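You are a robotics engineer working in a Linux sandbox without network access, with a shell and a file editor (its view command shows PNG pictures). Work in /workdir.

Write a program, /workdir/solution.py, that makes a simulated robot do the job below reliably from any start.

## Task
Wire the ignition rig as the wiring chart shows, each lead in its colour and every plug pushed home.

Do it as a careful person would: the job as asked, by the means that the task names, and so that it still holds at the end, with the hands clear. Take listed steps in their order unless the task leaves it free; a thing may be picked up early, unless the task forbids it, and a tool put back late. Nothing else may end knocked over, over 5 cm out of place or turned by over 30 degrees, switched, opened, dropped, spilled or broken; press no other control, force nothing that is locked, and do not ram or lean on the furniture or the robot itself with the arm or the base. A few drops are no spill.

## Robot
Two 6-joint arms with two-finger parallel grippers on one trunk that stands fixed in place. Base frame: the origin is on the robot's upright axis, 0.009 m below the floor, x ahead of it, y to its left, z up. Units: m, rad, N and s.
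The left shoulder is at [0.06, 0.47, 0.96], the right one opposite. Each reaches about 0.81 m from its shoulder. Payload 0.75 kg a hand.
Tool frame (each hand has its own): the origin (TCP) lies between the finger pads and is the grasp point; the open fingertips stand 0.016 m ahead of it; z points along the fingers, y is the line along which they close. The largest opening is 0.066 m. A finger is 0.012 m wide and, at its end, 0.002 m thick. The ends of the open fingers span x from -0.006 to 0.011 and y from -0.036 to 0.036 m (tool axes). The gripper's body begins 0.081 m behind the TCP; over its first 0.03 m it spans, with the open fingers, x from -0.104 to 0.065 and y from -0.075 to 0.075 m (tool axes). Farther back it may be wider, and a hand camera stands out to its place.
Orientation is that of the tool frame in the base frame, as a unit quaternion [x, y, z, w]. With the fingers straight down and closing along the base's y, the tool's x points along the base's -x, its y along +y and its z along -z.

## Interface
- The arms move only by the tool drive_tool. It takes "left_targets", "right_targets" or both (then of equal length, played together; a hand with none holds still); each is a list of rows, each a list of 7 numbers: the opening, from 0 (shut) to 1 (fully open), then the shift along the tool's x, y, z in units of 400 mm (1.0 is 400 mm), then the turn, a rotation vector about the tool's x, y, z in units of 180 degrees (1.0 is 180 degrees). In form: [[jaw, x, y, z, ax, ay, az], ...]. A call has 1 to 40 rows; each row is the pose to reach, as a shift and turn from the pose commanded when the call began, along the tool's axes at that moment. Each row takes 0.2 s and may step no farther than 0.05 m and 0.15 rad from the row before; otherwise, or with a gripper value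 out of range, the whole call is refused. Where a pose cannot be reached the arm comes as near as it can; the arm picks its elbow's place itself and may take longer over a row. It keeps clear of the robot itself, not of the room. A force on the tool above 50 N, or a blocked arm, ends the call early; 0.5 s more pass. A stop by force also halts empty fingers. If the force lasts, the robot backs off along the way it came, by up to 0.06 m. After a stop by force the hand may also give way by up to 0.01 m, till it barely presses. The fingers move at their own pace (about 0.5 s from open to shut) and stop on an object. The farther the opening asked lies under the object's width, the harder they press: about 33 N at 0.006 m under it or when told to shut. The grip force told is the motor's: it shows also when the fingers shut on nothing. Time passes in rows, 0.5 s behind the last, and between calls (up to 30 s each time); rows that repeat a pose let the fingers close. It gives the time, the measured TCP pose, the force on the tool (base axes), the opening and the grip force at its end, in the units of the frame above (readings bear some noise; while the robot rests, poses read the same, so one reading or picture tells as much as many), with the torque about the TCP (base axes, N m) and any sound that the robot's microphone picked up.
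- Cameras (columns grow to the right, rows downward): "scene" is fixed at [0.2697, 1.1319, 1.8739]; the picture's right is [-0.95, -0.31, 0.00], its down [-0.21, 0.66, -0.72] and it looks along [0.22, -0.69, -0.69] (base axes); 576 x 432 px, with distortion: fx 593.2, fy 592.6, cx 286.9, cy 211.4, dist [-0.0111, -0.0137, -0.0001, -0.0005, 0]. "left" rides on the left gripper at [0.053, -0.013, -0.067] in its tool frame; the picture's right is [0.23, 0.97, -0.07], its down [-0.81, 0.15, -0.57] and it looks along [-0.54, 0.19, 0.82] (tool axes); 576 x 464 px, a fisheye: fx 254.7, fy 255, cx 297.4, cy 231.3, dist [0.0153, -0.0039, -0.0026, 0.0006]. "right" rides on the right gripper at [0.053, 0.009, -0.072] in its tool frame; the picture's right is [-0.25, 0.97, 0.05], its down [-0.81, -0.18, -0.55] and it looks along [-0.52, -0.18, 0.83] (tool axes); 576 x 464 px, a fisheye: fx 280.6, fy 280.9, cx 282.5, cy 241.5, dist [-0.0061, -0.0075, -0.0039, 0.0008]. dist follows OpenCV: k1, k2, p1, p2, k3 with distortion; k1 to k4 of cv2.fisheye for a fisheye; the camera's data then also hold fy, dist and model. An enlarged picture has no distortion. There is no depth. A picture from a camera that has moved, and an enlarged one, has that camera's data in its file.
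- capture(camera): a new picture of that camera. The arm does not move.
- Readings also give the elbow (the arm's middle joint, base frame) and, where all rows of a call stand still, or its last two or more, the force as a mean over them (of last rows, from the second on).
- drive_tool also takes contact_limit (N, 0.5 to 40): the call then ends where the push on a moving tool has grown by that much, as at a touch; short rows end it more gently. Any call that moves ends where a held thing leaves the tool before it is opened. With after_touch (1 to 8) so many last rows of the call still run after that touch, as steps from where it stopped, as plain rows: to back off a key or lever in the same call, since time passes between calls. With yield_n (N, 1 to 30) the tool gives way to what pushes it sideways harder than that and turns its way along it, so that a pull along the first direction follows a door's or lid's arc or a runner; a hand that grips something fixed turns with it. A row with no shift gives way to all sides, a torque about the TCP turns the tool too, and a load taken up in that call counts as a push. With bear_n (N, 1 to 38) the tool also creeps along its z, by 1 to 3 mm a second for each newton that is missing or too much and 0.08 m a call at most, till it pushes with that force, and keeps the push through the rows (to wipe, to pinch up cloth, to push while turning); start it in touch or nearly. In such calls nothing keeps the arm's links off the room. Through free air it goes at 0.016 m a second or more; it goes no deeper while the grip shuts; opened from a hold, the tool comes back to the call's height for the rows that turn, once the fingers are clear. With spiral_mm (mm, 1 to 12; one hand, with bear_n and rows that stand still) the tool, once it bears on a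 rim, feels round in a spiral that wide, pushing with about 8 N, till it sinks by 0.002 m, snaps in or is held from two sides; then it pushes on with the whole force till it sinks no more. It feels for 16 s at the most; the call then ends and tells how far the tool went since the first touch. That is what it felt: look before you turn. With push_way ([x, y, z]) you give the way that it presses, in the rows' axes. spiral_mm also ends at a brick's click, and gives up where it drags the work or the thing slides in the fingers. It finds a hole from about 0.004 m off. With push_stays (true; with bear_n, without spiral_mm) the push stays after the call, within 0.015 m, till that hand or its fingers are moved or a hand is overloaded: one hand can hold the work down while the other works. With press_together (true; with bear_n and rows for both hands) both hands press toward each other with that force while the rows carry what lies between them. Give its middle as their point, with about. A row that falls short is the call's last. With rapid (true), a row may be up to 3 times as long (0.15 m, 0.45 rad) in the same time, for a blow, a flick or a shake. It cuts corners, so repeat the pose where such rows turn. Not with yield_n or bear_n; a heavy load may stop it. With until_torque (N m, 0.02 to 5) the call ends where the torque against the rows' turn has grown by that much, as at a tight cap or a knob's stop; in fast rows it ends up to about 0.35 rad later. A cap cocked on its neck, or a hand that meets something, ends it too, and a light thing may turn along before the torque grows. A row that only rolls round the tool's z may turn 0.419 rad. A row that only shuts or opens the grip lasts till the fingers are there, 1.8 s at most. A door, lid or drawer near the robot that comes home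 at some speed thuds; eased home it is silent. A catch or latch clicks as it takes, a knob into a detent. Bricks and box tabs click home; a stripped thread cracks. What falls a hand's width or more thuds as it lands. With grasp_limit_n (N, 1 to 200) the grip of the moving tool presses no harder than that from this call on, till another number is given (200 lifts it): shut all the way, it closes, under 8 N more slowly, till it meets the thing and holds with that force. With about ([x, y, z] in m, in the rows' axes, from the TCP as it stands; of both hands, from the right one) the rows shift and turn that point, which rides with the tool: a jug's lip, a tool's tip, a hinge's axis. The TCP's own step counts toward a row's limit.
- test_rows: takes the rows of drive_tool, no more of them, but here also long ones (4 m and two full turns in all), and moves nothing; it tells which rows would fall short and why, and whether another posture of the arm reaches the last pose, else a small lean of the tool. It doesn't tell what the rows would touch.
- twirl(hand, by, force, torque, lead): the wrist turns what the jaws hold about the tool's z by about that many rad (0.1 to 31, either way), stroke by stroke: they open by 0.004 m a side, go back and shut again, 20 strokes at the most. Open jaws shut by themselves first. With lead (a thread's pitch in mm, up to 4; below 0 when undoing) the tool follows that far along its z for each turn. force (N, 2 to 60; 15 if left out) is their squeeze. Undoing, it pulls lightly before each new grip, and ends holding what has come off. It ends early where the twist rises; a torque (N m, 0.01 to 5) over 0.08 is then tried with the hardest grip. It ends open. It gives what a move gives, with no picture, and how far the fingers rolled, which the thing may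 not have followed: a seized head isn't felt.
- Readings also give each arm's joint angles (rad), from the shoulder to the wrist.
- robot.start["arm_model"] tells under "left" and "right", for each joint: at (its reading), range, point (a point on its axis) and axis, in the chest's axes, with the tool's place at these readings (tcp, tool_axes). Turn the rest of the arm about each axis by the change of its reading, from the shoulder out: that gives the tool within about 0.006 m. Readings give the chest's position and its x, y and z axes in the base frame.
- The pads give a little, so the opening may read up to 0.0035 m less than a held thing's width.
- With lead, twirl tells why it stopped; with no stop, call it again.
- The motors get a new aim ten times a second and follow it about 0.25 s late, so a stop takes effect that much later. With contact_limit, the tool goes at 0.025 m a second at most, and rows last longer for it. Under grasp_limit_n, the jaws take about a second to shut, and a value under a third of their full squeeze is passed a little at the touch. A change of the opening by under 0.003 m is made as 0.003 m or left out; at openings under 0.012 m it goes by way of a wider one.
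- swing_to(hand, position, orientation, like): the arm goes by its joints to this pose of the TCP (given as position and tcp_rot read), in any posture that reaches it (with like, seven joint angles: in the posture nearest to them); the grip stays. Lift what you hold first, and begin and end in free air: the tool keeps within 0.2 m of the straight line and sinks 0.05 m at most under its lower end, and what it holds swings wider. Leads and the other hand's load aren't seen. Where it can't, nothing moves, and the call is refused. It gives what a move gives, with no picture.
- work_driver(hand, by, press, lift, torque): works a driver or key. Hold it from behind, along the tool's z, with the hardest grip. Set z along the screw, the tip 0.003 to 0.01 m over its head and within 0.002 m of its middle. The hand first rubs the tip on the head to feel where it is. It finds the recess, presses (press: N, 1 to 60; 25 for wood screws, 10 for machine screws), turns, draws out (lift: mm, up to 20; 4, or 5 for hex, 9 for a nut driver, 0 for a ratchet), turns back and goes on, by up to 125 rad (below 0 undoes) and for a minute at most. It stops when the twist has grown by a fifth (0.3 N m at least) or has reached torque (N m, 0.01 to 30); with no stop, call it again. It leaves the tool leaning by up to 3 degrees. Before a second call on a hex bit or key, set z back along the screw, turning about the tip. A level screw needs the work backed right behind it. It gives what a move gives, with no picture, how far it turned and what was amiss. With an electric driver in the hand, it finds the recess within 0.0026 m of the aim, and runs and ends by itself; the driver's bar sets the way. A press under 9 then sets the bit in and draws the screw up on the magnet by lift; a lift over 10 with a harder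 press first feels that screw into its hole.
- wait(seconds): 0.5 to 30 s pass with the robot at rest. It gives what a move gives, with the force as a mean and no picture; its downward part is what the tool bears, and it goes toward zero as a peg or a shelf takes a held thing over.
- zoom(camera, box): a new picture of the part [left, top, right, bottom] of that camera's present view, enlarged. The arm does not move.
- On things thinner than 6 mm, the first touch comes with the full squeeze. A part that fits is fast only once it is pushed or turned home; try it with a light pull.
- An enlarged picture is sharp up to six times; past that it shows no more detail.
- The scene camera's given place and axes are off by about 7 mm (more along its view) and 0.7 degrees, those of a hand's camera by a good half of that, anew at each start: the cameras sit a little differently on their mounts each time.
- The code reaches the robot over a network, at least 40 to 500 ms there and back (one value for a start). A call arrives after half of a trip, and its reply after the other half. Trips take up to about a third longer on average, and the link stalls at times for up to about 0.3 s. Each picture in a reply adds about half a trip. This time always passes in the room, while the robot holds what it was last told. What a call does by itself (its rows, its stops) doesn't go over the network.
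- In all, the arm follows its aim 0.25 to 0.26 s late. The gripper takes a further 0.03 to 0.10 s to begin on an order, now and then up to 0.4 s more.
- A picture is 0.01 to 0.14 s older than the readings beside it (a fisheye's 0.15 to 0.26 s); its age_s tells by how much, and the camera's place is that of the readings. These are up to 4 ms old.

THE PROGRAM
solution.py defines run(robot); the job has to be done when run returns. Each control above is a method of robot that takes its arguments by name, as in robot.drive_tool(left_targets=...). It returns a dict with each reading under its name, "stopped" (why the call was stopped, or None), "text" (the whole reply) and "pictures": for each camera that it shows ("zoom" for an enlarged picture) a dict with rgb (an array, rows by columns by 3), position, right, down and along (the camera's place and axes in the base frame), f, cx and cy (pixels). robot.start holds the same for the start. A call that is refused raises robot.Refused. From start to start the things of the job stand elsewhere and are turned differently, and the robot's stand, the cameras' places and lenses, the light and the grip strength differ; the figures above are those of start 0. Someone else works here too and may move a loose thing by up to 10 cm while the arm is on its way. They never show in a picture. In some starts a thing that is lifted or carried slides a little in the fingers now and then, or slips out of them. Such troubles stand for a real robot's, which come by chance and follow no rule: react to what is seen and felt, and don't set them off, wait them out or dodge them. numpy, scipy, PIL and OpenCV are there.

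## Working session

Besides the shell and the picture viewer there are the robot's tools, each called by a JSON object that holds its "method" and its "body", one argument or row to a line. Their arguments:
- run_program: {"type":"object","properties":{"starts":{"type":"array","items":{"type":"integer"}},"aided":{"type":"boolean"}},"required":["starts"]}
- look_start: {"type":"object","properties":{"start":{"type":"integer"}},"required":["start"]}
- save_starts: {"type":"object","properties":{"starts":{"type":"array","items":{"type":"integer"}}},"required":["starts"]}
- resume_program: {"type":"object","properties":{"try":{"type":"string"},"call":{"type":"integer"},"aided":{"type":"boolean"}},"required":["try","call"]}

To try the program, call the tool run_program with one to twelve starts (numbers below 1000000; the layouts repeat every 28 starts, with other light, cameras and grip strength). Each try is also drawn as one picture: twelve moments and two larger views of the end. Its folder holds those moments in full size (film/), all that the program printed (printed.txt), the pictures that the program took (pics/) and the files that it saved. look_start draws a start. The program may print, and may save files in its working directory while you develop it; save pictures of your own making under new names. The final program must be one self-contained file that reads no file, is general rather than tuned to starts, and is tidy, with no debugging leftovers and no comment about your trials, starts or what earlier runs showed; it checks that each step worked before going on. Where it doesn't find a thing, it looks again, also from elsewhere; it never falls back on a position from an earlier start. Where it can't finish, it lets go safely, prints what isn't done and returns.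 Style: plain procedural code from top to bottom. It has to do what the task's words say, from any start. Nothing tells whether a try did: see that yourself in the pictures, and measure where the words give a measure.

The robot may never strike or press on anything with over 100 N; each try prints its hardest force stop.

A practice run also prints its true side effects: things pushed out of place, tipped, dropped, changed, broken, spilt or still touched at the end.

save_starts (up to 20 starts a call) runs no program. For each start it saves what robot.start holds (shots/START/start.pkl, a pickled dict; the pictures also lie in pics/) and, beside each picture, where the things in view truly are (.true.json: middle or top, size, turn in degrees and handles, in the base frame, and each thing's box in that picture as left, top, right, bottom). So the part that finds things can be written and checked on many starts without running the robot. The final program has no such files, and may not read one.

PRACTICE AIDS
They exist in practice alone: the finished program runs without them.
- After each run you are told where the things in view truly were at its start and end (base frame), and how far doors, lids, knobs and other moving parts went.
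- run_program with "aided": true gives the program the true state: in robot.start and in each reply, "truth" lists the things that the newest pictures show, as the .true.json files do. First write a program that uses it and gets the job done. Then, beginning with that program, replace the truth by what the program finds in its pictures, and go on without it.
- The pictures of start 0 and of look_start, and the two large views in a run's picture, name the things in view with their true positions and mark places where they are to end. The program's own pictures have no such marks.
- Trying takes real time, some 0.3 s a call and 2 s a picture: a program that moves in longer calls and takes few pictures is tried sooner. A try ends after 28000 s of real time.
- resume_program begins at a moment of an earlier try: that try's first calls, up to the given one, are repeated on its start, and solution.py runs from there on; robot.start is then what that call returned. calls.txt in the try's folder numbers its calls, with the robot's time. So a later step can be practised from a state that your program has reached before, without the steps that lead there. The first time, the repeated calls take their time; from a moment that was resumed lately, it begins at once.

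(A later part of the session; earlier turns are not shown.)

```bash
cd /workdir && cat src/50_plugs* src/55_room*
```

```text
# ---------------------------------------------------------------- seeing plugs
# A plug's frame has its origin at the tip of the pin and its z axis pointing out of the pin.

PLUGS = {kind: dict(zip(("pin", "pin radius", "length", "radius", "end radius"), np.array(measures) / 1000))
         for kind, measures in {"long": (27.65, 5.87, 60.45, 11.65, 4.75), "short": (14.25, 3.77, 49.3, 9.0, 4.8),
                                "bullet": (12.2, 2.5, 41.1, 8.15, 3.25)}.items()}
TINTS = {"black": (0.02, 0.07), "red": (0.75, 0.05), "blue": (-0.3, -0.33), "yellow": (0.22, 0.85),
         "green": (-0.5, 0.5), "wood": (0.13, 0.37)}  # the logarithms of red / green and of green / blue


def measure(kind, name):
    return PLUGS[kind][name] * size()


def profile(kind):
    """The corners of a plug's outline: how far each lies behind the tip, and its radius."""
    pin, pin_radius, end, radius, end_radius = PLUGS[kind].values()
    grooves = [(pin + 0.0042 + 0.00255 * k, radius - 0.00062 * (k % 2)) for k in range(7)]
    return size() * np.array([(0, 0), (1e-6, pin_radius / 2), (0.00205, pin_radius), (pin, pin_radius),
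                              (pin + 1e-6, radius - 0.0007), (pin + 0.001, radius), *grooves, (end - 0.0081, radius),
                              (end, end_radius), (end + 1e-6, end_radius - 0.0013), (end + 1e-5, end_radius - 0.0013)])


def silhouette(kind, eye, step):
    """Points and tangents of a plug's outline as seen from eye, all in the plug's frame."""
    back, radius = profile(kind).T
    away, toward = np.hypot(eye[0], eye[1]), np.arctan2(eye[1], eye[0])
    flare = np.diff(radius) / np.diff(back)
    limb = (radius[:-1] - flare * (back[:-1] + eye[2])) / away  # a face is seen where cos(angle) > limb
    at = np.arange(step / 2, back[-1], step)
    face = np.searchsorted(back, at) - 1
    at, face = (np.tile(v[np.abs(limb[face]) < 1], 2) for v in (at, face))
    out = heading(toward + np.arccos(limb[face]) * np.repeat([1, -1], len(at) // 2))
    points = [out * np.interp(at, back, radius)[:, None] - UP * at[:, None]]
    tangents = [out * flare[face, None] - UP]
    for k in range(1, len(back) - 1):
        angle = np.linspace(-np.pi, np.pi, int(2 * np.pi * radius[k] / step) + 4, endpoint=False)
        seen_before, seen_after = np.cos(angle) > limb[k - 1], np.cos(angle) > limb[k]
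        rim = (seen_before != seen_after) & (flare[k] < flare[k - 1])
        if max(abs(flare[k - 1]), abs(flare[k])) < 100:
            rim &= np.abs(np.cos(angle)) < 0.6
        out = heading(toward + angle[rim | (seen_before & seen_after & (flare[k] - flare[k - 1] > 100))])
        points.append(out * radius[k] - UP * back[k])
        tangents.append(np.cross(UP, out))
    points, tangents = np.vstack(points), np.vstack(tangents)
    ray = points[:, None] + unit(eye - points)[:, None] * np.arange(0.001, 0.03, 0.001)[:, None]
    room = length(ray[..., :2]) - np.interp(-ray[..., 2], back, radius, left=0)
    seen = room.min(axis=1) > -0.00005
    return points[seen], tangents[seen]


def behind_fingers(view, points):
    """Which points the fingers of the hand that took a view hide from it."""
    mount = mount_of(view["hand"])
    rays = placed(mount @ np.linalg.inv(view["pose"]), points) - mount[:3, 3]
    share = (np.sign(rays[:, 1]) * (view["opening"] / 2 + 0.0005) - mount[1, 3]) / (rays[:, 1] + 1e-12)
    x, _, z = (mount[:3, 3] + rays * share[:, None]).T
    return (share > 0) & (share < 1) & (z < 0.017) & (np.abs(x - 0.002) < 0.016 - 0.37 * z)


def sunk(points):
    """Which points lie within a socket."""
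    offsets = points[:, None] - on_rig(np.array(list(SOCKETS.values())))
    return np.any((length(offsets[..., :2]) < 0.0075) & (offsets[..., 2] < 0.001), axis=1)


def plug_outline(view, kind, T, step):
    points, tangents = silhouette(kind, placed(np.linalg.inv(T), view["pose"][:3, 3]), step)
    uv, normals = outline(view, placed(T, points), tangents @ T[:3, :3].T)
    keep = inside(view, uv) & ~behind_fingers(view, placed(T, points)) & ~sunk(placed(T, points))
    return points[keep], uv[keep], normals[keep]


def fit_plug(views, kind, T, spread, reach=0.003, expected=None):
    """Lay a plug's outline on the edges in some views; gives its pose and the share of the outline that fits."""
    expected = T if expected is None else expected
    prior = np.linalg.inv(spread)
    for round_, narrowing in enumerate((1, 1, 0.8, 0.6, 0.45, 0.3, 0.2, 0.1, 0, 0)):
        A, b, fits = prior, prior @ gap(T, expected), []
        for view in views:
            per_metre = view["f"] / length(T[:3, 3] - view["pose"][:3, 3])
            points, uv, normals = plug_outline(view, kind, T, np.clip(2 / per_metre, 0.0006, 0.0012))
            if len(uv) < 15:
                return T, 0.0
            span = max(reach * narrowing * per_metre, 2)
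            offset, strength = edges_near(view, uv, normals, span)
            weight = np.minimum(strength / 8, 1) / (1 + (offset / (0.5 * span)) ** 2) ** 2 / (0.5 * span) ** 2
            if round_ == 0:
                scores = cv2.GaussianBlur(outline_scores(view, uv, normals, [int(span)] * 2), (0, 0), span / 8)
                offset, weight = normals @ (np.array(cv2.minMaxLoc(scores)[3]) - int(span)), 1 / span
            _, J = slopes(lambda d: np.sum(pixels(view, placed(nudged(T, d), points)) * normals, axis=1),
                          np.zeros(6), 1e-6)
            A, b = A + (J.T * weight) @ J, b + (J.T * weight) @ offset
            fits.append(np.mean((np.abs(offset) < 0.6 + 0.0001 * per_metre) * np.clip(strength / 4 - 0.5, 0, 1)))
        T = nudged(T, np.linalg.solve(A, b))
    return T, min(fits)


def spread_of(T, shift, turn):
    """The covariance of a pose, in its own axes, from spreads along and about the base's axes."""
    R = np.kron(np.eye(2), T[:3, :3])
    return R.T @ np.diag(np.concatenate([np.broadcast_to(shift, 3), np.broadcast_to(turn, 3)]) ** 2) @ R


def tint_at(view, T, behind):
    """The name of the colour on a plug's axis, at some distances behind its tip."""
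    rgb = sample(view["smooth"], pixels(view, placed(T, -UP * np.reshape(behind, (-1, 1))))[None])[0]
    tint = np.median(-np.diff(np.log(rgb + 3), axis=1), axis=0)
    return min(TINTS, key=lambda name: length(tint - TINTS[name]))


def colour_of(view, kind, T):
    """The colour of a plug's lead, or None if the colours are not those of such a plug."""
    end = measure(kind, "length")
    body = tint_at(view, T, np.linspace(measure(kind, "pin") + 0.005, end - 0.008, 7))
    if kind == "bullet":
        return body if body in ("yellow", "green") else None
    lead = tint_at(view, T, end + np.linspace(0.004, 0.011, 5))
    return lead if body == "black" and lead in (("red", "blue") if kind == "short" else ("red",)) else None


def turned_view(view, R, f):
    """The same picture as a camera with the axes R and the focal length f would have taken it."""
    rays = np.array([[*((np.array(corner) * view["rgb"].shape[1::-1] - view["centre"]) / view["f"]), 1]
                     for corner in ((0, 0), (0, 1), (1, 0), (1, 1))]) @ view["pose"][:3, :3].T @ R
    corners = np.clip(rays[:, :2] / np.maximum(rays[:, 2:], 0.01), -1.3, 1.3) * f
    columns, rows = np.maximum(np.ptp(corners, axis=0).astype(int), 100)
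    grid = np.dstack([*np.meshgrid(np.arange(columns), np.arange(rows)), np.full((rows, columns), f)])
    uv = pixels(view, (grid + [*corners.min(axis=0), 0]) @ R.T + view["pose"][:3, 3])
    rgb = sample(cv2.GaussianBlur(view["rgb"], (0, 0), 0.45 * view["f"] / f), uv)
    turned = prepared(dict(rgb=rgb, f=f, centre=-corners.min(axis=0), pose=pose(R, view["pose"][:3, 3])))
    turned["field"] *= inside(view, uv)[..., None]
    return turned


def likely_plugs(flat, kind, guesses, count):
    """Slide each guessed pose across a view; gives the poses whose outlines meet the most edges."""
    found = []
    for T in guesses:
        points, tangents = silhouette(kind, placed(np.linalg.inv(T), flat["pose"][:3, 3]), 0.002)
        uv, normals = outline(flat, placed(T, points), tangents @ T[:3, :3].T)
        reach = np.array(flat["rgb"].shape[1::-1]) // 2
        middle = np.rint(uv.mean(axis=0))
        scores = outline_scores(flat, uv - middle + reach, normals, reach)
        depth = placed(np.linalg.inv(flat["pose"]), placed(T, points.mean(axis=0)))[2]
        for peak in peaks(scores, 0.15, 12, 9):
            found.append((scores[peak[1], peak[0]], peak,
                          shifted(T, flat["pose"][:3, :2] @ (peak - middle) * depth / flat["f"])))
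    chosen = []
    for _, peak, T in sorted(found, key=lambda item: -item[0]):
        if len(chosen) < count and sum(length(peak - other) < 10 for other, _ in chosen) < 3 and colour_of(flat, kind, T):
            chosen.append((peak, T))
    return [T for _, T in chosen]


def grip_point(plug):
    return placed(plug["pose"], -UP * (measure(plug["kind"], "pin") + measure(plug["kind"], "length") - 0.004) / 2)


def distinct(plugs):
    """The best of each group of sightings of one plug."""
    kept = []
    for plug in sorted(plugs, key=lambda plug: -plug["fit"]):
        if all(length(grip_point(plug) - grip_point(other)) > 0.016 for other in kept):
            kept.append(plug)
    return kept


def plugs_on_bench(view, kinds):
    """The plugs that lie on the bench in a view from above."""
    eye = view["pose"][:3, 3]
    flat = turned_view(view, axes(-UP, view["pose"][:3, 0]), (eye[2] - bench()) / 0.0015)
    plugs = []
    for kind in kinds:
        below = np.array([eye[0], eye[1], bench() + measure(kind, "radius") - 0.001])
        guesses = [pose(axes(way, UP), below + way * 0.025) for way in heading(np.radians(np.arange(0, 360, 9)))]
        for T in likely_plugs(flat, kind, guesses, 14):
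            T, fit = fit_plug([view], kind, T, spread_of(T, (0.01, 0.01, 0.005), (0.08, 0.08, 0.2)), 0.004)
            if fit > 0.55 and colour_of(view, kind, T):
                plugs.append(dict(kind=kind, colour=colour_of(view, kind, T), pose=T, fit=fit))
    return distinct(plugs)


def plug_in_air(view, kind, colour, near):
    """The plug that hangs near a place, or None."""
    eye = view["pose"][:3, 3]
    R = axes((near - eye) * [1, 1, 0], UP)
    flat = turned_view(view, R, min((near - eye) @ R[:, 2] / 0.0014, view["f"]))
    ways = [unit(R @ [-1, aside, away]) for aside in np.tan(np.radians(np.arange(-50, 51, 10))) for away in (-0.5, 0, 0.5)]
    guesses = [pose(axes(way, R[:, 2]), eye + (near - eye) * 1.13 ** k + way * 0.025) for way in ways for k in range(-4, 4)]
    plugs = []
    for T in likely_plugs(flat, kind, guesses, 12):
        T, fit = fit_plug([view], kind, T, spread_of(T, 0.03, 0.3))
        if fit > 0.55 and colour_of(view, kind, T) == colour and not in_socket(T) and T[2, 3] > bench() + 0.05:
            plugs.append(dict(kind=kind, colour=colour, pose=T, fit=fit))
    return max(plugs, key=lambda plug: plug["fit"], default=None)


def seat_of(socket):
    """The pose of a plug that is home in a socket."""
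    return pose(axes(-UP, [1, 0, 0]), on_rig(SOCKETS[socket]) - UP * measure(plug_for(socket), "pin"))


def in_socket(T):
    return any(length(T[:3, 3] - seat_of(socket)[:3, 3]) < 0.03 for socket in job["plugged"])


def fit_thoroughly(view, kind, T, spread, reach, leans=(0, -0.12, 0.12)):
    """Fit a plug from several leans toward the camera, which one view tells least well."""
    middle = placed(T, -UP * 0.025)
    across = unit(np.cross(T[:3, 2], middle - view["pose"][:3, 3]))
    starts = [pose(R, middle - R @ middle) @ T for R in rotation(np.outer(leans, across))]
    found, _ = max((fit_plug([view], kind, start, spread, reach, T) for start in starts), key=lambda item: item[1])
    return fit_plug([view], kind, found, spread, 0.001, T)


# ---------------------------------------------------------------- keeping clear

# The rig's parts as upright blocks: middle x and y, half length and width, radius of the corners, top.
BLOCKS = np.array([(-67.5, 0, 143, 201, 0, 22), (0, 0, 67, 187, 0, 104), (46, 0, 14, 180, 0, 114),
                   (-46, 0, 14, 180, 0, 114), (-162.5, 158.6, 32, 25, 0, 73), (-148.4, 71.6, 0, 0, 37, 120),
                   (-148.4, -46.1, 0, 0, 43, 114), (-198, -46.1, 10, 17, 0, 72), (-148.4, -108, 10, 20, 0, 70),
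                   *[(x * 1000, y * 1000, 0, 0, 8, z * 1000) for x, y, z in SOCKETS.values()]]) / 1000

# Balls (x, y, z and radius) that fill a finger, with y counted from its pad, and the rest of the hand.
FINGER = np.array([(-4, 1.5, 14, 2.5), (2.5, 1.5, 14, 2.5), (9, 1.5, 14, 2.5), (-7, 2.5, 5, 3.5), (2, 2.5, 5, 3.5),
                   (11, 2.5, 5, 3.5), (-10, 3, -6, 4.5), (2, 4, -6, 5), (13, 3, -6, 4.5), (-14, 4, -19, 6),
                   (1, 6, -19, 7), (16, 4, -19, 6), (-18, 5, -33, 8), (0, 8, -33, 10), (19, 5, -33, 8),
                   (-21, 8, -47, 11), (0, 10, -47, 13), (21, 8, -47, 11), (-14, 10, -63, 18), (14, 10, -63, 18)]) / 1000
PALM = np.array([*[(x, y, -89, 18) for x in (-6, 6) for y in range(-64, 65, 16)], (-45, 0, -125, 24),
                 *[(x, y, z, 19) for x, z in ((-72, -120), (-100, -112), (-108, -132)) for y in (-9, 9)],
                 (32, 0, -100, 16), (0, 0, -125, 38), (0, 0, -160, 36), (0, 0, -200, 42)]) / 1000

LEADS = {"red": (0.32, 0.08), "blue": (0.245, 0.08), "yellow": (0.255, 0.04),
         "green": (0.255, 0.04)}  # a lead's length, and the length over which it bends under its plug's weight


def balls(hand, q):
    """Middles and radii of the balls that fill an arm, its hand and its camera."""
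    elbow, wrist, _ = chain(hand, q + arms[hand]["errors"][:6])
    finger = FINGER + [0, max(arms[hand]["jaw"], arms[hand]["opening"]) / 2, 0, 0]
    parts = np.vstack([finger, finger * [1, -1, 1, 1], PALM, [*placed(mount_of(hand), -UP * 0.013), 0.017]])
    forearm = wrist[..., None, :] + (elbow - wrist)[..., None, :] * np.linspace(0.12, 1, 8)[:, None]
    return np.concatenate([placed(tool_pose(hand, q), parts[:, :3]), forearm], axis=-2), np.append(parts[:, 3], [0.042] * 8)


def room_at(points, plugged=None):
    """How far points are from the bench, the rig, its plugs, the chart and the robot's trunk."""
    plugs = [(*SOCKETS[name][:2], 0, 0, plug["radius"], SOCKETS[name][2] + plug["length"] - plug["pin"] - 0.004)
             for name in plugged or job["plugged"] for plug in [PLUGS[plug_for(name)]]]
    blocks = np.vstack([BLOCKS, *plugs]) * size()
    local = (points - job["rig"][:3]) @ about(2, job["rig"][3])
    x, y, z = np.moveaxis(local, -1, 0)
    chart = np.maximum.reduce([0.11 - x + 0.25 * z, -y, z - 0.33])
    trunk = np.maximum(points[..., 0] - 0.17, points[..., 2] - 0.86)
    room = np.minimum(np.minimum.reduce([z, chart, trunk]), 0.09)
    near = (z < 0.27) & (np.abs(y) < 0.3) & (np.abs(x + 0.07) < 0.25)
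    beside = length(np.maximum(np.abs(local[near][:, None, :2] - blocks[:, :2]) - blocks[:, 2:4], 0)) - blocks[:, 4]
    above = z[near][:, None] - blocks[:, 5]
    away = np.hypot(np.maximum(beside, 0), np.maximum(above, 0)) + np.minimum(np.maximum(beside, above), 0)
    room[near] = np.minimum(room[near], away.min(axis=1))
    return room


def apart(middles, radii, others, other_radii):
    """The least distance between two sets of balls."""
    squares = (np.sum(middles ** 2, axis=-1)[..., None] + np.sum(others ** 2, axis=-1)[..., None, :]
               - 2 * middles @ np.swapaxes(others, -1, -2))
    return np.min(np.sqrt(np.abs(squares)) - radii[:, None] - other_radii, axis=(-1, -2), initial=1.0)


def room_for(hand, q):
    middles, radii = balls(hand, q)
    return (room_at(middles) - radii).min(axis=-1)


def held_pose(hand, q=None):
    return tool_pose(hand, q) @ arms[hand]["holds"]["pose"]


def tail_of(kind, T):
    """Where the lead leaves a plug, and which way."""
    return placed(T, -UP * measure(kind, "length")), -T[..., :3, 2]


def holders():
    return [hand for hand in HANDS if arms[hand]["holds"]]


def lead_ends(postures):
    """The tails of the lead in work, for its plugs that are in a hand or in a socket."""
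    return ([tail_of(arms[hand]["holds"]["kind"], held_pose(hand, postures.get(hand))) for hand in holders()]
            + [tail_of(plug_for(name), seat_of(name)) for name in job["sockets"] if name in job["plugged"]])


def hanging_end(end):
    """About where a lead that hangs from one tail has its other."""
    (place, way), (reach, bend) = end, LEADS[job["colour"]]
    half = angle_between(way, -UP)[..., None] / 2
    drop = 0.87 * reach * size() - 2 * bend * (1 - np.cos(half))
    return place + unit(way * [1, 1, 0]) * 2 * bend * np.sin(half) - UP * drop, UP


def bow_length(ends, handle):
    (a, from_a), (b, from_b) = ends
    return (length(b - a) + length(b - a + (from_b - from_a) * np.asarray(handle)[..., None])) / 2 + handle


def bow(colour, ends, count=11):
    """Points along a lead that bows from one tail to the other."""
    (a, from_a), (b, from_b) = ends
    handle = 0.05
    for _ in range(6):
        handle = np.maximum(handle + 0.8 * (LEADS[colour][0] * size() - bow_length(ends, handle)), 0.02)
    corners = np.stack(np.broadcast_arrays(a, a + from_a * handle[..., None], b + from_b * handle[..., None], b), axis=-2)
    t = np.linspace(0, 1, count)[:, None]
    return np.hstack([(1 - t) ** 3, 3 * t * (1 - t) ** 2, 3 * t * t * (1 - t), t ** 3]) @ corners


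def arch(colour, sockets):
    return bow(colour, [tail_of(plug_for(name), seat_of(name)) for name in sockets], 25)


def lead_in_work(postures):
    """Points along the lead that a hand holds, with its plug if one hangs free."""
    ends = lead_ends(postures)
    if len(ends) == 2:
        return bow(job["colour"], ends)
    place, way = hanging_end(ends[0])
    place = place + job["hangs off"]
    return np.concatenate([bow(job["colour"], [ends[0], (place, way)]), place[..., None, :] - UP * [[0.025], [0.05]]],
                          axis=-2)


def room_for_both(postures, hands=None):
    """The room that the arms have from things and from each other, and the slack of the lead they hold."""
    hands = hands or list(postures)
    rooms = [room_for(hand, postures[hand]) for hand in hands]
    rooms += [room_at(held_pose(hand, postures[hand])[..., None, :3, 3])[..., 0] for hand in hands if arms[hand]["holds"]]
    postures = {hand: postures.get(hand, arms[hand]["q"]) for hand in HANDS}
    rooms.append(apart(*balls("left", postures["left"]), *balls("right", postures["right"])) - 0.005)
    ends = lead_ends(postures)
    for k, hand in enumerate(holders()):
        if hand in hands:
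            rooms.append(unwound(hand, postures[hand], unit(ends[1 - k][0] - ends[k][0]) if len(ends) == 2 else -UP))
            if len(ends) == 2:
                reach, bend = LEADS[job["colour"]]
                rooms.append(reach * size() - bow_length(ends, 0.75 * bend))
    return np.minimum.reduce(np.broadcast_arrays(*rooms))


def unwound(hand, q, onward):
    """How far a lead that runs on this way is from passing to the pin's side and winding round the fingers."""
    pin_side = tool_pose(hand, q)[..., :3, 0] * np.sign(arms[hand]["holds"]["pose"][0, 2])
    return 0.1 * (0.6 - np.sum(onward * pin_side, axis=-1))


def room_from_leads(hand, q):
    """The room that an arm has from the leads on the rig and from one that only the other hand holds."""
    middles, radii = balls(hand, q)
    leads = job["leads"]
    if arms[hand]["holds"]:
        middles = np.concatenate([middles, placed(held_pose(hand, q), -UP * [[0.005], [0.025]])], axis=-2)
        radii = np.append(radii, [0.005, 0.01])
    elif holders():
        leads = np.vstack([leads, lead_in_work({})])
    return apart(middles, radii, leads, 0.004)


def room_for_lead(postures):
    """The room that the rig and its leads leave round the lead in work."""
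    points = lead_in_work(postures)
    points[..., 2] = np.maximum(points[..., 2], bench() + 0.06)
    return np.minimum(room_at(points).min(axis=-1), apart(points, np.zeros(points.shape[-2]), job["leads"], 0))


def route_cost(stops):
    """What a route through these postures costs: a little for its length and much for any lack of room."""
    ways = {hand: np.vstack([way_between(hand, a[hand], b[hand], np.linspace(0, 1, 25))
                             for a, b in zip(stops, stops[1:])]) for hand in stops[0]}
    room = room_for_both(ways)
    cost = 500 * max(min(0.02, room[0], room[-1]) - 0.002 - room.min(), 0)
    for hand, way in ways.items():
        steps = length(np.diff(tool_pose(hand, way)[:, :3, 3], axis=0)) + 0.05 * length(np.diff(way, axis=0))
        cost += steps @ (1 + 300 * np.maximum(0.03 - room_from_leads(hand, way[1:]), 0))
        if arms[hand]["holds"]:
            margin = 0.06 / len(lead_ends({}))
            cost += steps @ (100 * np.maximum(margin - room_for_lead(ways)[1:], 0))
    return cost, room.min() > min(0.006, room[0] - 0.002, room[-1] - 0.002)


def travel(goals, pace=1.0):
    """Take one hand or both to these postures by a route that keeps clear of things."""
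    start = {hand: arms[hand]["q"] for hand in goals}
    best = [start, goals]
    cost, clear = route_cost(best)
    direct = sum(length(gap(tool_pose(hand), tool_pose(hand, q))[:3]) + 0.05 * length(q - start[hand])
                 for hand, q in goals.items())
    if direct < 0.008:
        return
    random = np.random.default_rng(0)
    for attempt in range(400):
        if clear and cost < direct * 1.1 + 0.02 + attempt * 0.005:
            break
        stops, scatter = best[1:-1], 0.03
        if attempt % 2 == 0 or not stops:
            stops, scatter = [{hand: way_between(hand, start[hand], q, [np.clip(share + random.normal(0, 0.15), 0, 1)])[0]
                               for hand, q in goals.items()} for share in ([0.5], [0.15, 0.85])[attempt % 4 // 2]], 0.07
        stops = [{hand: joints_for(hand, shifted(tool_pose(hand, q), random.normal(UP * (scatter - 0.03) * 1.5, scatter)))
                  for hand, q in stop.items()} for stop in stops]
        if all(ease_of(hand, q) > 0 for stop in stops for hand, q in stop.items()):
            other_cost, other_clear = route_cost([start, *stops, goals])
            if other_cost < cost:
                best, cost, clear = [start, *stops, goals], other_cost, other_clear
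    if not clear:
        raise Trouble("no clear way was found for the arms")
    for stop in best[1:]:
        move(stop, pace)


def merits(hand, poses, least):
    """Postures for choices (first axis) of several stages (second axis), and how good each choice is."""
    q = joints_for(hand, poses)
    ease = ease_of(hand, q).min(axis=1)
    merit = np.full(len(q), -np.inf)
    able = (ease > 0) & (np.ptp(q, axis=1).max(axis=1) < 1.5)
    if able.any():
        room = (room_for(hand, q[able]) - least).min(axis=1)
        merit[able] = np.where(room > 0, 3 * room / (np.abs(room) + 0.005) + np.minimum(ease[able], 0.35) * 4
                               + 40 * np.minimum(room_from_leads(hand, q[able]), 0.03).mean(axis=1)
                               - 0.1 * length(q[able, 0] - arms[hand]["q"]), -np.inf)
    return q, merit


def from_other_arm(hand, q):
    """What it takes from the merit of some choices that they come near the other arm."""
    room = apart(*balls(hand, q), *balls(OTHER[hand], arms[OTHER[hand]]["q"])).min(axis=1)
    return np.where(room > 0.015, 60 * np.minimum(room - 0.04, 0), -np.inf)


def best_of(merit, what):
    if not np.isfinite(merit).any():
        raise Trouble("there is no room to " + what)
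    return merit.argmax()
```

```bash
cd /workdir && cat src/60_setup* src/70_handling*
```

```text
# ---------------------------------------------------------------- getting ready

def gaze(hand, eye, target, back):
    """The tool pose whose camera stands at eye and sees the target past the fingertips."""
    R = axes(np.asarray(target) - eye, back) @ about(1, 0.2)
    return pose(R, eye - R @ mount_of(hand)[:3, 3])


def rest_posture(hand):
    return joints_for(hand, pose(axes(-UP, [-1, 0, 0]), [0.33, 0.42 * SIDE[hand], 1.1]))


def begin(robot):
    """Take over both arms from where they start."""
    start = robot.start
    job.clear()
    job.update(robot=robot, rig=np.array([0.55, 0, 0.74, 0, 1]), plugged=[], sightings=[], sockets=[], lying=[],
               leads=np.zeros((0, 3)),
               doubt=np.diag(np.concatenate([RIG_SPREAD, ERROR_SPREAD, ERROR_SPREAD]) ** 2))
    for hand in HANDS:
        model, lens = start["arm_model"][hand], start["pictures"][hand]
        arms[hand] = dict(shoulder=np.round(np.add(start["chest position"], model["point"][1]), 3), lens=lens,
                          range=np.array(model["range"])[JOINTS], errors=np.zeros(14), trim=np.zeros((2, 6)),
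                          jaw=JAW_SPAN, holds=None)
    take_readings(start)
    for hand in HANDS:
        arms[hand]["mount"] = np.linalg.inv(tool_pose(hand)) @ given_pose(arms[hand]["lens"])
    for hand in HANDS:
        swing(hand, rest_posture(hand))


def find_rig():
    """Look over the bench, from several places if need be, until the rig is recognised."""
    for hand, eye in (("left", (0.33, 0.1, 1.17)), ("right", (0.33, -0.1, 1.17)), ("left", (0.42, 0.25, 1.2)),
                      ("right", (0.42, -0.25, 1.2))):
        target = np.array([0.52, eye[1] / 3, 0.85])
        move({OTHER[hand]: rest_posture(OTHER[hand])})
        move_to(hand, gaze(hand, np.array(eye), target, [-1, 0, 0]))
        view = look(hand, target, 1.0)
        job["rig"] = job["spotted"] = spot_rig(view)
        if calibrate(view):
            return
    raise Trouble("the rig was not found")


def calibrate_arm(hand):
    """Look at the rig with the wrist turned in many ways."""
    s = SIDE[hand]
    move({OTHER[hand]: rest_posture(OTHER[hand])})
    good = 0
    for x, y, z, back in ((0.3, 0.05, 1.08, 2.2), (0.22, 0.15, 1.02, 3.3), (0.32, 0.3, 1.05, 3.2),
                          (0.45, 0.33, 1.1, 1.6), (0.53, 0.2, 1.12, 0.9), (0.45, 0.1, 1.14, 0.4),
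                          (0.4, 0.1, 1.12, 2.0), (0.36, 0.1, 1.1, 4.0), (0.27, 0.2, 1.12, 2.6),
                          (0.4, 0.25, 1.15, 2.4), (0.25, 0.0, 1.1, 3.0), (0.48, 0.25, 1.15, 1.3)):
        target = on_rig([-0.09, 0.02 * s, 0.1])
        T = gaze(hand, np.array([x, y * s + target[1] / 2, z]), target, heading(back * s))
        if good < 8 and ease_of(hand, joints_for(hand, T)) > 0:
            move_to(hand, T)
            good += calibrate(look(hand, target, 0.75))
    if good < 4:
        raise Trouble("the %s arm could not be calibrated" % hand)


# ---------------------------------------------------------------- taking up a lead

TURNS = np.radians(np.arange(0, 360, 7.5))


def plug_in_hand(kind, angle, ahead=0.004, proud=0.0176):
    """The pose in the tool frame of a plug between the pads, at an angle to the fingers."""
    way = about(1, angle)[..., 2]
    return pose(axes(way, [0, 1, 0]), [0.0025, 0, ahead] + way * (measure(kind, "pin") + proud))


def by_the_pin(kind):
    """The hold that leaves a plug's body free for the other hand."""
    return plug_in_hand(kind, np.radians(100), 0.008, -0.018 if kind == "long" else -0.0145)


def sits_well(hand):
    """Whether the plug in a hand sits about as the next step needs it."""
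    holds, wanted = arms[hand]["holds"], job["holds"][hand]
    miss = gap(wanted["pose"], holds["pose"])
    pads = placed(np.linalg.inv(wanted["pose"]), [0.0025, 0, 0.004])
    return length(miss[3:]) < 0.2 and length(placed(holds["pose"], pads) - placed(wanted["pose"], pads)) < 0.005


def tool_round(T, held, turn):
    """The tool pose that brings a held plug to the pose T, turned about the plug's axis."""
    return T @ pose(about(2, turn), np.zeros(3)) @ np.linalg.inv(held)


def backed(T, by):
    return shifted(T, -T[..., :3, 2] * by)


def watch(hand, target, away, above, bearing=None):
    """Take a hand's camera to a free place at some distance from a target."""
    options = [(eye, back) for turn in TURNS[::2] for scale in (1, 0.8)
               for eye in [target + (UP * above - heading(turn) * away) * scale]
               for back in (-heading(turn + twist) for twist in (0, -0.6, 0.6))]
    eyes, backs = map(np.array, zip(*options))
    q, merit = merits(hand, gaze(hand, eyes, target, backs)[:, None], 0.025)
    merit += 10 * length(eyes - target) + from_other_arm(hand, q)
    if bearing is not None:
        merit += 3 * unit((target - eyes) * [1, 1, 0]) @ bearing
    travel({hand: q[best_of(merit, "look"), 0]})


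def close_on(hand, kind, T):
    """Shut the hand on the plug at T and make sure by sight that it holds it."""
    held = np.linalg.inv(tool_pose(hand)) @ T
    set_jaw(hand, 0.0)
    arms[hand]["holds"] = dict(kind=kind, pose=held)
    check_hold(hand)


def check_hold(hand):
    """See how the plug sits in the hand now."""
    holds = arms[hand]["holds"]
    if arms[hand]["opening"] < 0.001:
        arms[hand]["holds"] = None
        raise Trouble("the %s hand does not hold its plug" % hand)
    tool = tool_pose(hand)
    level = pose(axes(holds["pose"][:3, 2] * [1, 0, 1], [0, 1, 0]), holds["pose"][:3, 3] * [1, 0, 1])
    view = look(hand, placed(tool @ level, -UP * 0.02), 0.5)
    spread = spread_of(level, (0.005, 0.001, 0.005), (0.03, 0.2, 0.03))
    T, fit = fit_thoroughly(view, holds["kind"], tool @ level, spread, 0.003)
    if fit < 0.6:
        T, fit = fit_thoroughly(view, holds["kind"], tool @ level, spread * 4, 0.009, np.arange(-4, 5) * 0.12)
    if fit < 0.35:
        raise Trouble("the plug in the %s hand is not seen" % hand)
    held = np.linalg.inv(tool) @ T
    holds["pose"] = pose(axes(held[:3, 2], [0, 1, 0]), held[:3, 3])
    return fit


def grasps_on_bench(plug):
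    """Tool poses that take a lying plug, with the fingertips just off the bench."""
    way = plug["pose"][:3, 2]
    T = pose(axes(way, np.cross(way, UP)), plug["pose"][:3, 3])
    poses = np.array([tool_round(T, plug_in_hand(plug["kind"], sign * angle, 0.008, 0.012), roll + (sign < 0) * np.pi)
                      for sign in (1, -1) for angle in np.radians(np.arange(54, 127, 9)) for roll in (0, -0.2, 0.2)])
    half = measure(plug["kind"], "radius") + 0.007
    tips = placed(poses, [(x, y, 0.016) for x in (-0.006, 0.011) for y in (-half, half)])
    return backed(poses, np.maximum(bench() + 0.0012 - tips[..., 2].min(axis=1), 0)[:, None] / -poses[:, 2:3, 2])


def grasp_merits(hand, plug, others):
    """Postures above and at each grasp of a lying plug, and how good each grasp is."""
    grasps = grasps_on_bench(plug)
    q, merit = merits(hand, np.stack([shifted(grasps, UP * 0.05), shifted(grasps, UP * 0.012), grasps], axis=1),
                      np.array([0.008, 0.003, -0.006]))
    near = [placed(other["pose"], -UP * back) for other in others if other is not plug for back in (0.01, 0.025, 0.04)]
    crowding = apart(*balls(hand, q[:, 2]), np.reshape(near, (-1, 3)), 0.01)
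    depth = 0.016 - placed(np.linalg.inv(grasps), grip_point(plug))[:, 2]
    return q, merit + 150 * np.minimum(crowding, 0.004) + 300 * depth - 3 * np.abs(grasps[:, 2, 1])


def pick_up(hand, plug, others):
    """Take a plug from the bench."""
    kind = plug["kind"]
    set_jaw(hand, 2 * measure(kind, "radius") + 0.014)
    q, merit = grasp_merits(hand, plug, others)
    choice = best_of(merit, "take a plug from the bench")
    travel({hand: q[choice, 0]})
    for height, reach in ((0.018, 0.008), (0, 0.003)):
        view = look(hand, grip_point(plug), 0.45)
        T, fit = fit_plug([view], kind, plug["pose"], spread_of(plug["pose"], (0.01, 0.01, 0.002), 0.1), reach)
        if fit < 0.5 or colour_of(view, kind, T) != plug["colour"]:
            raise Trouble("a plug is no longer where it was seen")
        plug = dict(plug, pose=T)
        move_to(hand, shifted(grasps_on_bench(plug)[choice], UP * height), within=0.002, pace=0.4)
    close_on(hand, kind, plug["pose"])
    move_to(hand, shifted(tool_pose(hand), UP * 0.05), pace=0.5)


def hang_postures(hand):
    """Postures that let the held lead hang before the rig, toward the other hand, and how good each is."""
    along = heading(job["rig"][3] + np.pi / 2)
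    spot = on_rig([-0.28, 0, 0])
    spots = np.array([spot + along * (SIDE[hand] * y - spot[1]) + UP * z for y in (0, 0.06, 0.12) for z in (0.19, 0.23)])
    leans = [np.zeros(3)] + [heading(turn) * lean for turn in TURNS[::6] for lean in (0.3, 0.6)]
    R = np.array([rotation(lean) @ axes(-UP, heading(turn)) for lean in leans for turn in TURNS[::3]])
    kind, held = arms[hand]["holds"]["kind"], arms[hand]["holds"]["pose"]
    below = hanging_end(tail_of(kind, pose(R, np.zeros(3)) @ held))[0]
    T = pose(R, spots[:, None] - below).reshape(-1, 4, 4)
    q, merit = merits(hand, T[:, None], 0.03)
    way = tail_of(kind, T @ held)[1]
    merit += 4 * T[:, 2, 3] - 1.5 * way[:, 2] - 2 * SIDE[hand] * unit(way * [1, 1, 0]) @ along
    return q[:, 0], np.where(unwound(hand, q[:, 0], -UP) > 0.02, merit, -np.inf)


def hold_up(hand):
    q, merit = hang_postures(hand)
    job["hangs off"] = np.zeros(3)
    travel({OTHER[hand]: rest_posture(OTHER[hand])})
    travel({hand: q[best_of(merit, "hold a lead up")]}, 0.7)


def at_rest(hand, plug, reach):
    """Watch a plug until it is still; gives it as it then is."""
    moves = []
    for _ in range(14):
        far = length(grip_point(plug) - (tool_pose(hand) @ mount_of(hand))[:3, 3])
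        view = look(hand, grip_point(plug), (0.035 + reach) / far)
        T, fit = fit_thoroughly(view, plug["kind"], plug["pose"], spread_of(plug["pose"], reach, 0.2), reach)
        if not plug["hangs"] and fit > 0.3:
            return dict(plug, pose=T)
        found = dict(plug, pose=T) if fit > 0.55 else plug_in_air(view, plug["kind"], job["colour"], grip_point(plug))
        moves.append(length(grip_point(found) - grip_point(plug)) if found else 1.0)
        plug = dict(plug, pose=(found or plug)["pose"])
        if len(moves) > 1 and moves[-1] < 0.012 * far:
            return plug
        if moves[-4:] == [1.0] * 4:
            break
        wait(0.5 if len(moves) % 2 else 1.5)
    raise Trouble("a plug is not seen at rest")


def grasps_in_air(hand, T, onward):
    """Postures before and at the grasps all round a plug, and their merit; its lead runs on this way."""
    grasps = tool_round(T, job["holds"][hand]["pose"], TURNS)
    q, merit = merits(hand, np.stack([backed(grasps, 0.07), grasps], axis=1), 0.012)
    return q, merit + 3 * grasps[:, :3, 2] @ (onward + T[:3, 2])


def take(hand, plug, before):
    """Go from the posture before a plug onto it by sight, and shut the hand."""
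    kind, held = plug["kind"], job["holds"][hand]["pose"]
    travel({hand: before}, 0.7)
    set_jaw(hand, 2 * measure(kind, "radius") + (0.024 if plug["hangs"] else 0.014))
    for reach in (0.012, 0.004, 0.004, 0.004):
        plug = at_rest(hand, plug, reach)
        grasp = pose(axes(plug["pose"][:3, 2], tool_pose(hand, before)[:3, 1]), plug["pose"][:3, 3]) @ np.linalg.inv(held)
        miss = gap(tool_pose(hand), grasp)
        if length(miss[:3]) < 0.002 and length(miss[3:]) < 0.07:
            break
        move_to(hand, grasp, within=0.0015, pace=0.4)
    set_jaw(hand, 2 * measure(kind, "radius") + 0.005)
    close_on(hand, kind, plug["pose"])


def see_hanging(hand):
    """Find the plug that hangs from the other hand."""
    holder, kind = OTHER[hand], job["holds"][hand]["kind"]
    near = lead_in_work({})[-2]
    out = np.arctan2(*(near - arms[hand]["shoulder"])[1::-1])
    for turn, above in ((0.3, 0.1), (0.7, 0.14), (-0.3, 0.06)):
        watch(hand, near, 0.28, above, heading(out + turn * SIDE[hand]))
        wait(2)
        check_hold(holder)
        plug = plug_in_air(look(hand, near, 0.6), kind, job["colour"], near)
        if plug:
            plug = at_rest(hand, dict(plug, hangs=True), 0.015)
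            job["hangs off"] = tail_of(kind, plug["pose"])[0] - hanging_end(lead_ends({})[0])[0]
            return plug
    raise Trouble("the hanging plug is not seen")


def take_hanging(hand):
    """Take the plug that hangs from the other hand."""
    set_jaw(hand, JAW_SPAN)
    plug = see_hanging(hand)
    q, merit = grasps_in_air(hand, plug["pose"], unit(lead_ends({})[0][0] - plug["pose"][:3, 3]))
    merit += from_other_arm(hand, q) + 3 * tool_pose(hand, q[:, 1])[:, :3, 2] @ tool_pose(hand)[:3, 2]
    take(hand, plug, q[best_of(merit, "take the hanging plug"), 0])


def let_go(hand, wider, clear):
    """Open the hand a little and draw it back to a posture."""
    arms[hand]["holds"] = None
    set_jaw(hand, arms[hand]["opening"] + wider)
    move({hand: clear}, 0.4)


def let_hang(hand):
    """Raise the other hand's plug and lower this hand's, then let it hang."""
    holder = OTHER[hand]
    q, merit = hang_postures(holder)
    high = q[best_of(merit, "hold a lead up")]
    place = hanging_end(tail_of(arms[holder]["holds"]["kind"], held_pose(holder, high)))[0]
    out = np.arctan2(*(place - arms[hand]["shoulder"])[1::-1])
    poses = np.array([pose(about(2, out + yaw) @ about(1, np.pi / 2 + pitch) @ about(2, roll), place)
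                      for yaw in (-0.7, -0.35, 0, 0.35, 0.7) for pitch in (0.4, 0.7, 1.0) for roll in TURNS[::3]])
    q, merit = merits(hand, np.stack([poses, backed(poses, 0.08)], axis=1), 0.02)
    room = room_for_both({hand: q[:, 0], holder: high})
    merit += np.where(room > 0.008, 60 * np.minimum(room, 0.03), -np.inf) - 5 * held_pose(hand, q[:, 0])[:, 2, 2]
    low, clear = q[best_of(merit - 0.3 * length(q[:, 0] - arms[hand]["q"]), "turn a lead over")]
    travel({hand: low, holder: high}, 0.7)
    check_hold(holder)
    job["hangs off"] = np.zeros(3)
    let_go(hand, 0.04, clear)


def hand_over(hand):
    """Give this hand the plug that the other holds, while the lead's first plug is in its socket."""
    giver = OTHER[hand]
    kind, held = arms[giver]["holds"]["kind"], arms[giver]["holds"]["pose"]
    fixed = lead_ends({})[1][0]
    reach = 0.6 * LEADS[job["colour"]][0] * size()
    set_jaw(hand, 2 * measure(kind, "radius") + 0.014)
    options = []
    for turn in TURNS[::4]:
        for rise, lean in ((0.4, 0.5), (0.4, 1.0), (0.8, 0.7), (0.8, 1.2), (1.1, 1.1)):
            way = heading(turn) * np.sin(lean) - UP * np.cos(lean)
            tail = fixed + reach * (heading(turn) * np.cos(rise) + UP * np.sin(rise))
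            T = pose(axes(way, UP), tail + way * measure(kind, "length"))
            given, given_merit = merits(giver, tool_round(T, held, TURNS)[:, None], 0.012)
            q, merit = grasps_in_air(hand, T, unit(fixed - tail))
            options += [(given_merit[k] + merit[j], given[k, 0], q[j]) for k in np.argsort(-given_merit)[:12:2]
                        for j in np.argsort(-merit)[:12:2] if np.isfinite(given_merit[k] + merit[j])]
    for _, given, q in sorted(options, key=lambda option: -option[0]):
        palm = [part[..., 2 * len(FINGER):, :] if part.ndim > 1 else part[2 * len(FINGER):] for part in balls(hand, q[1])]
        if (apart(*balls(hand, q), *balls(giver, given)) > [0.02, 0.002]).all() and \
                apart(*palm, *balls(giver, given)) > 0.025 and room_for_both({giver: given}) > 0.012:
            travel({giver: given}, 0.6)
            check_hold(giver)
            take(hand, dict(kind=kind, pose=held_pose(giver), hangs=False), q[0])
            return let_go(giver, 0.016, joints_for(giver, backed(tool_pose(giver), 0.06)))
    raise Trouble("there is no room to hand a plug over")
```

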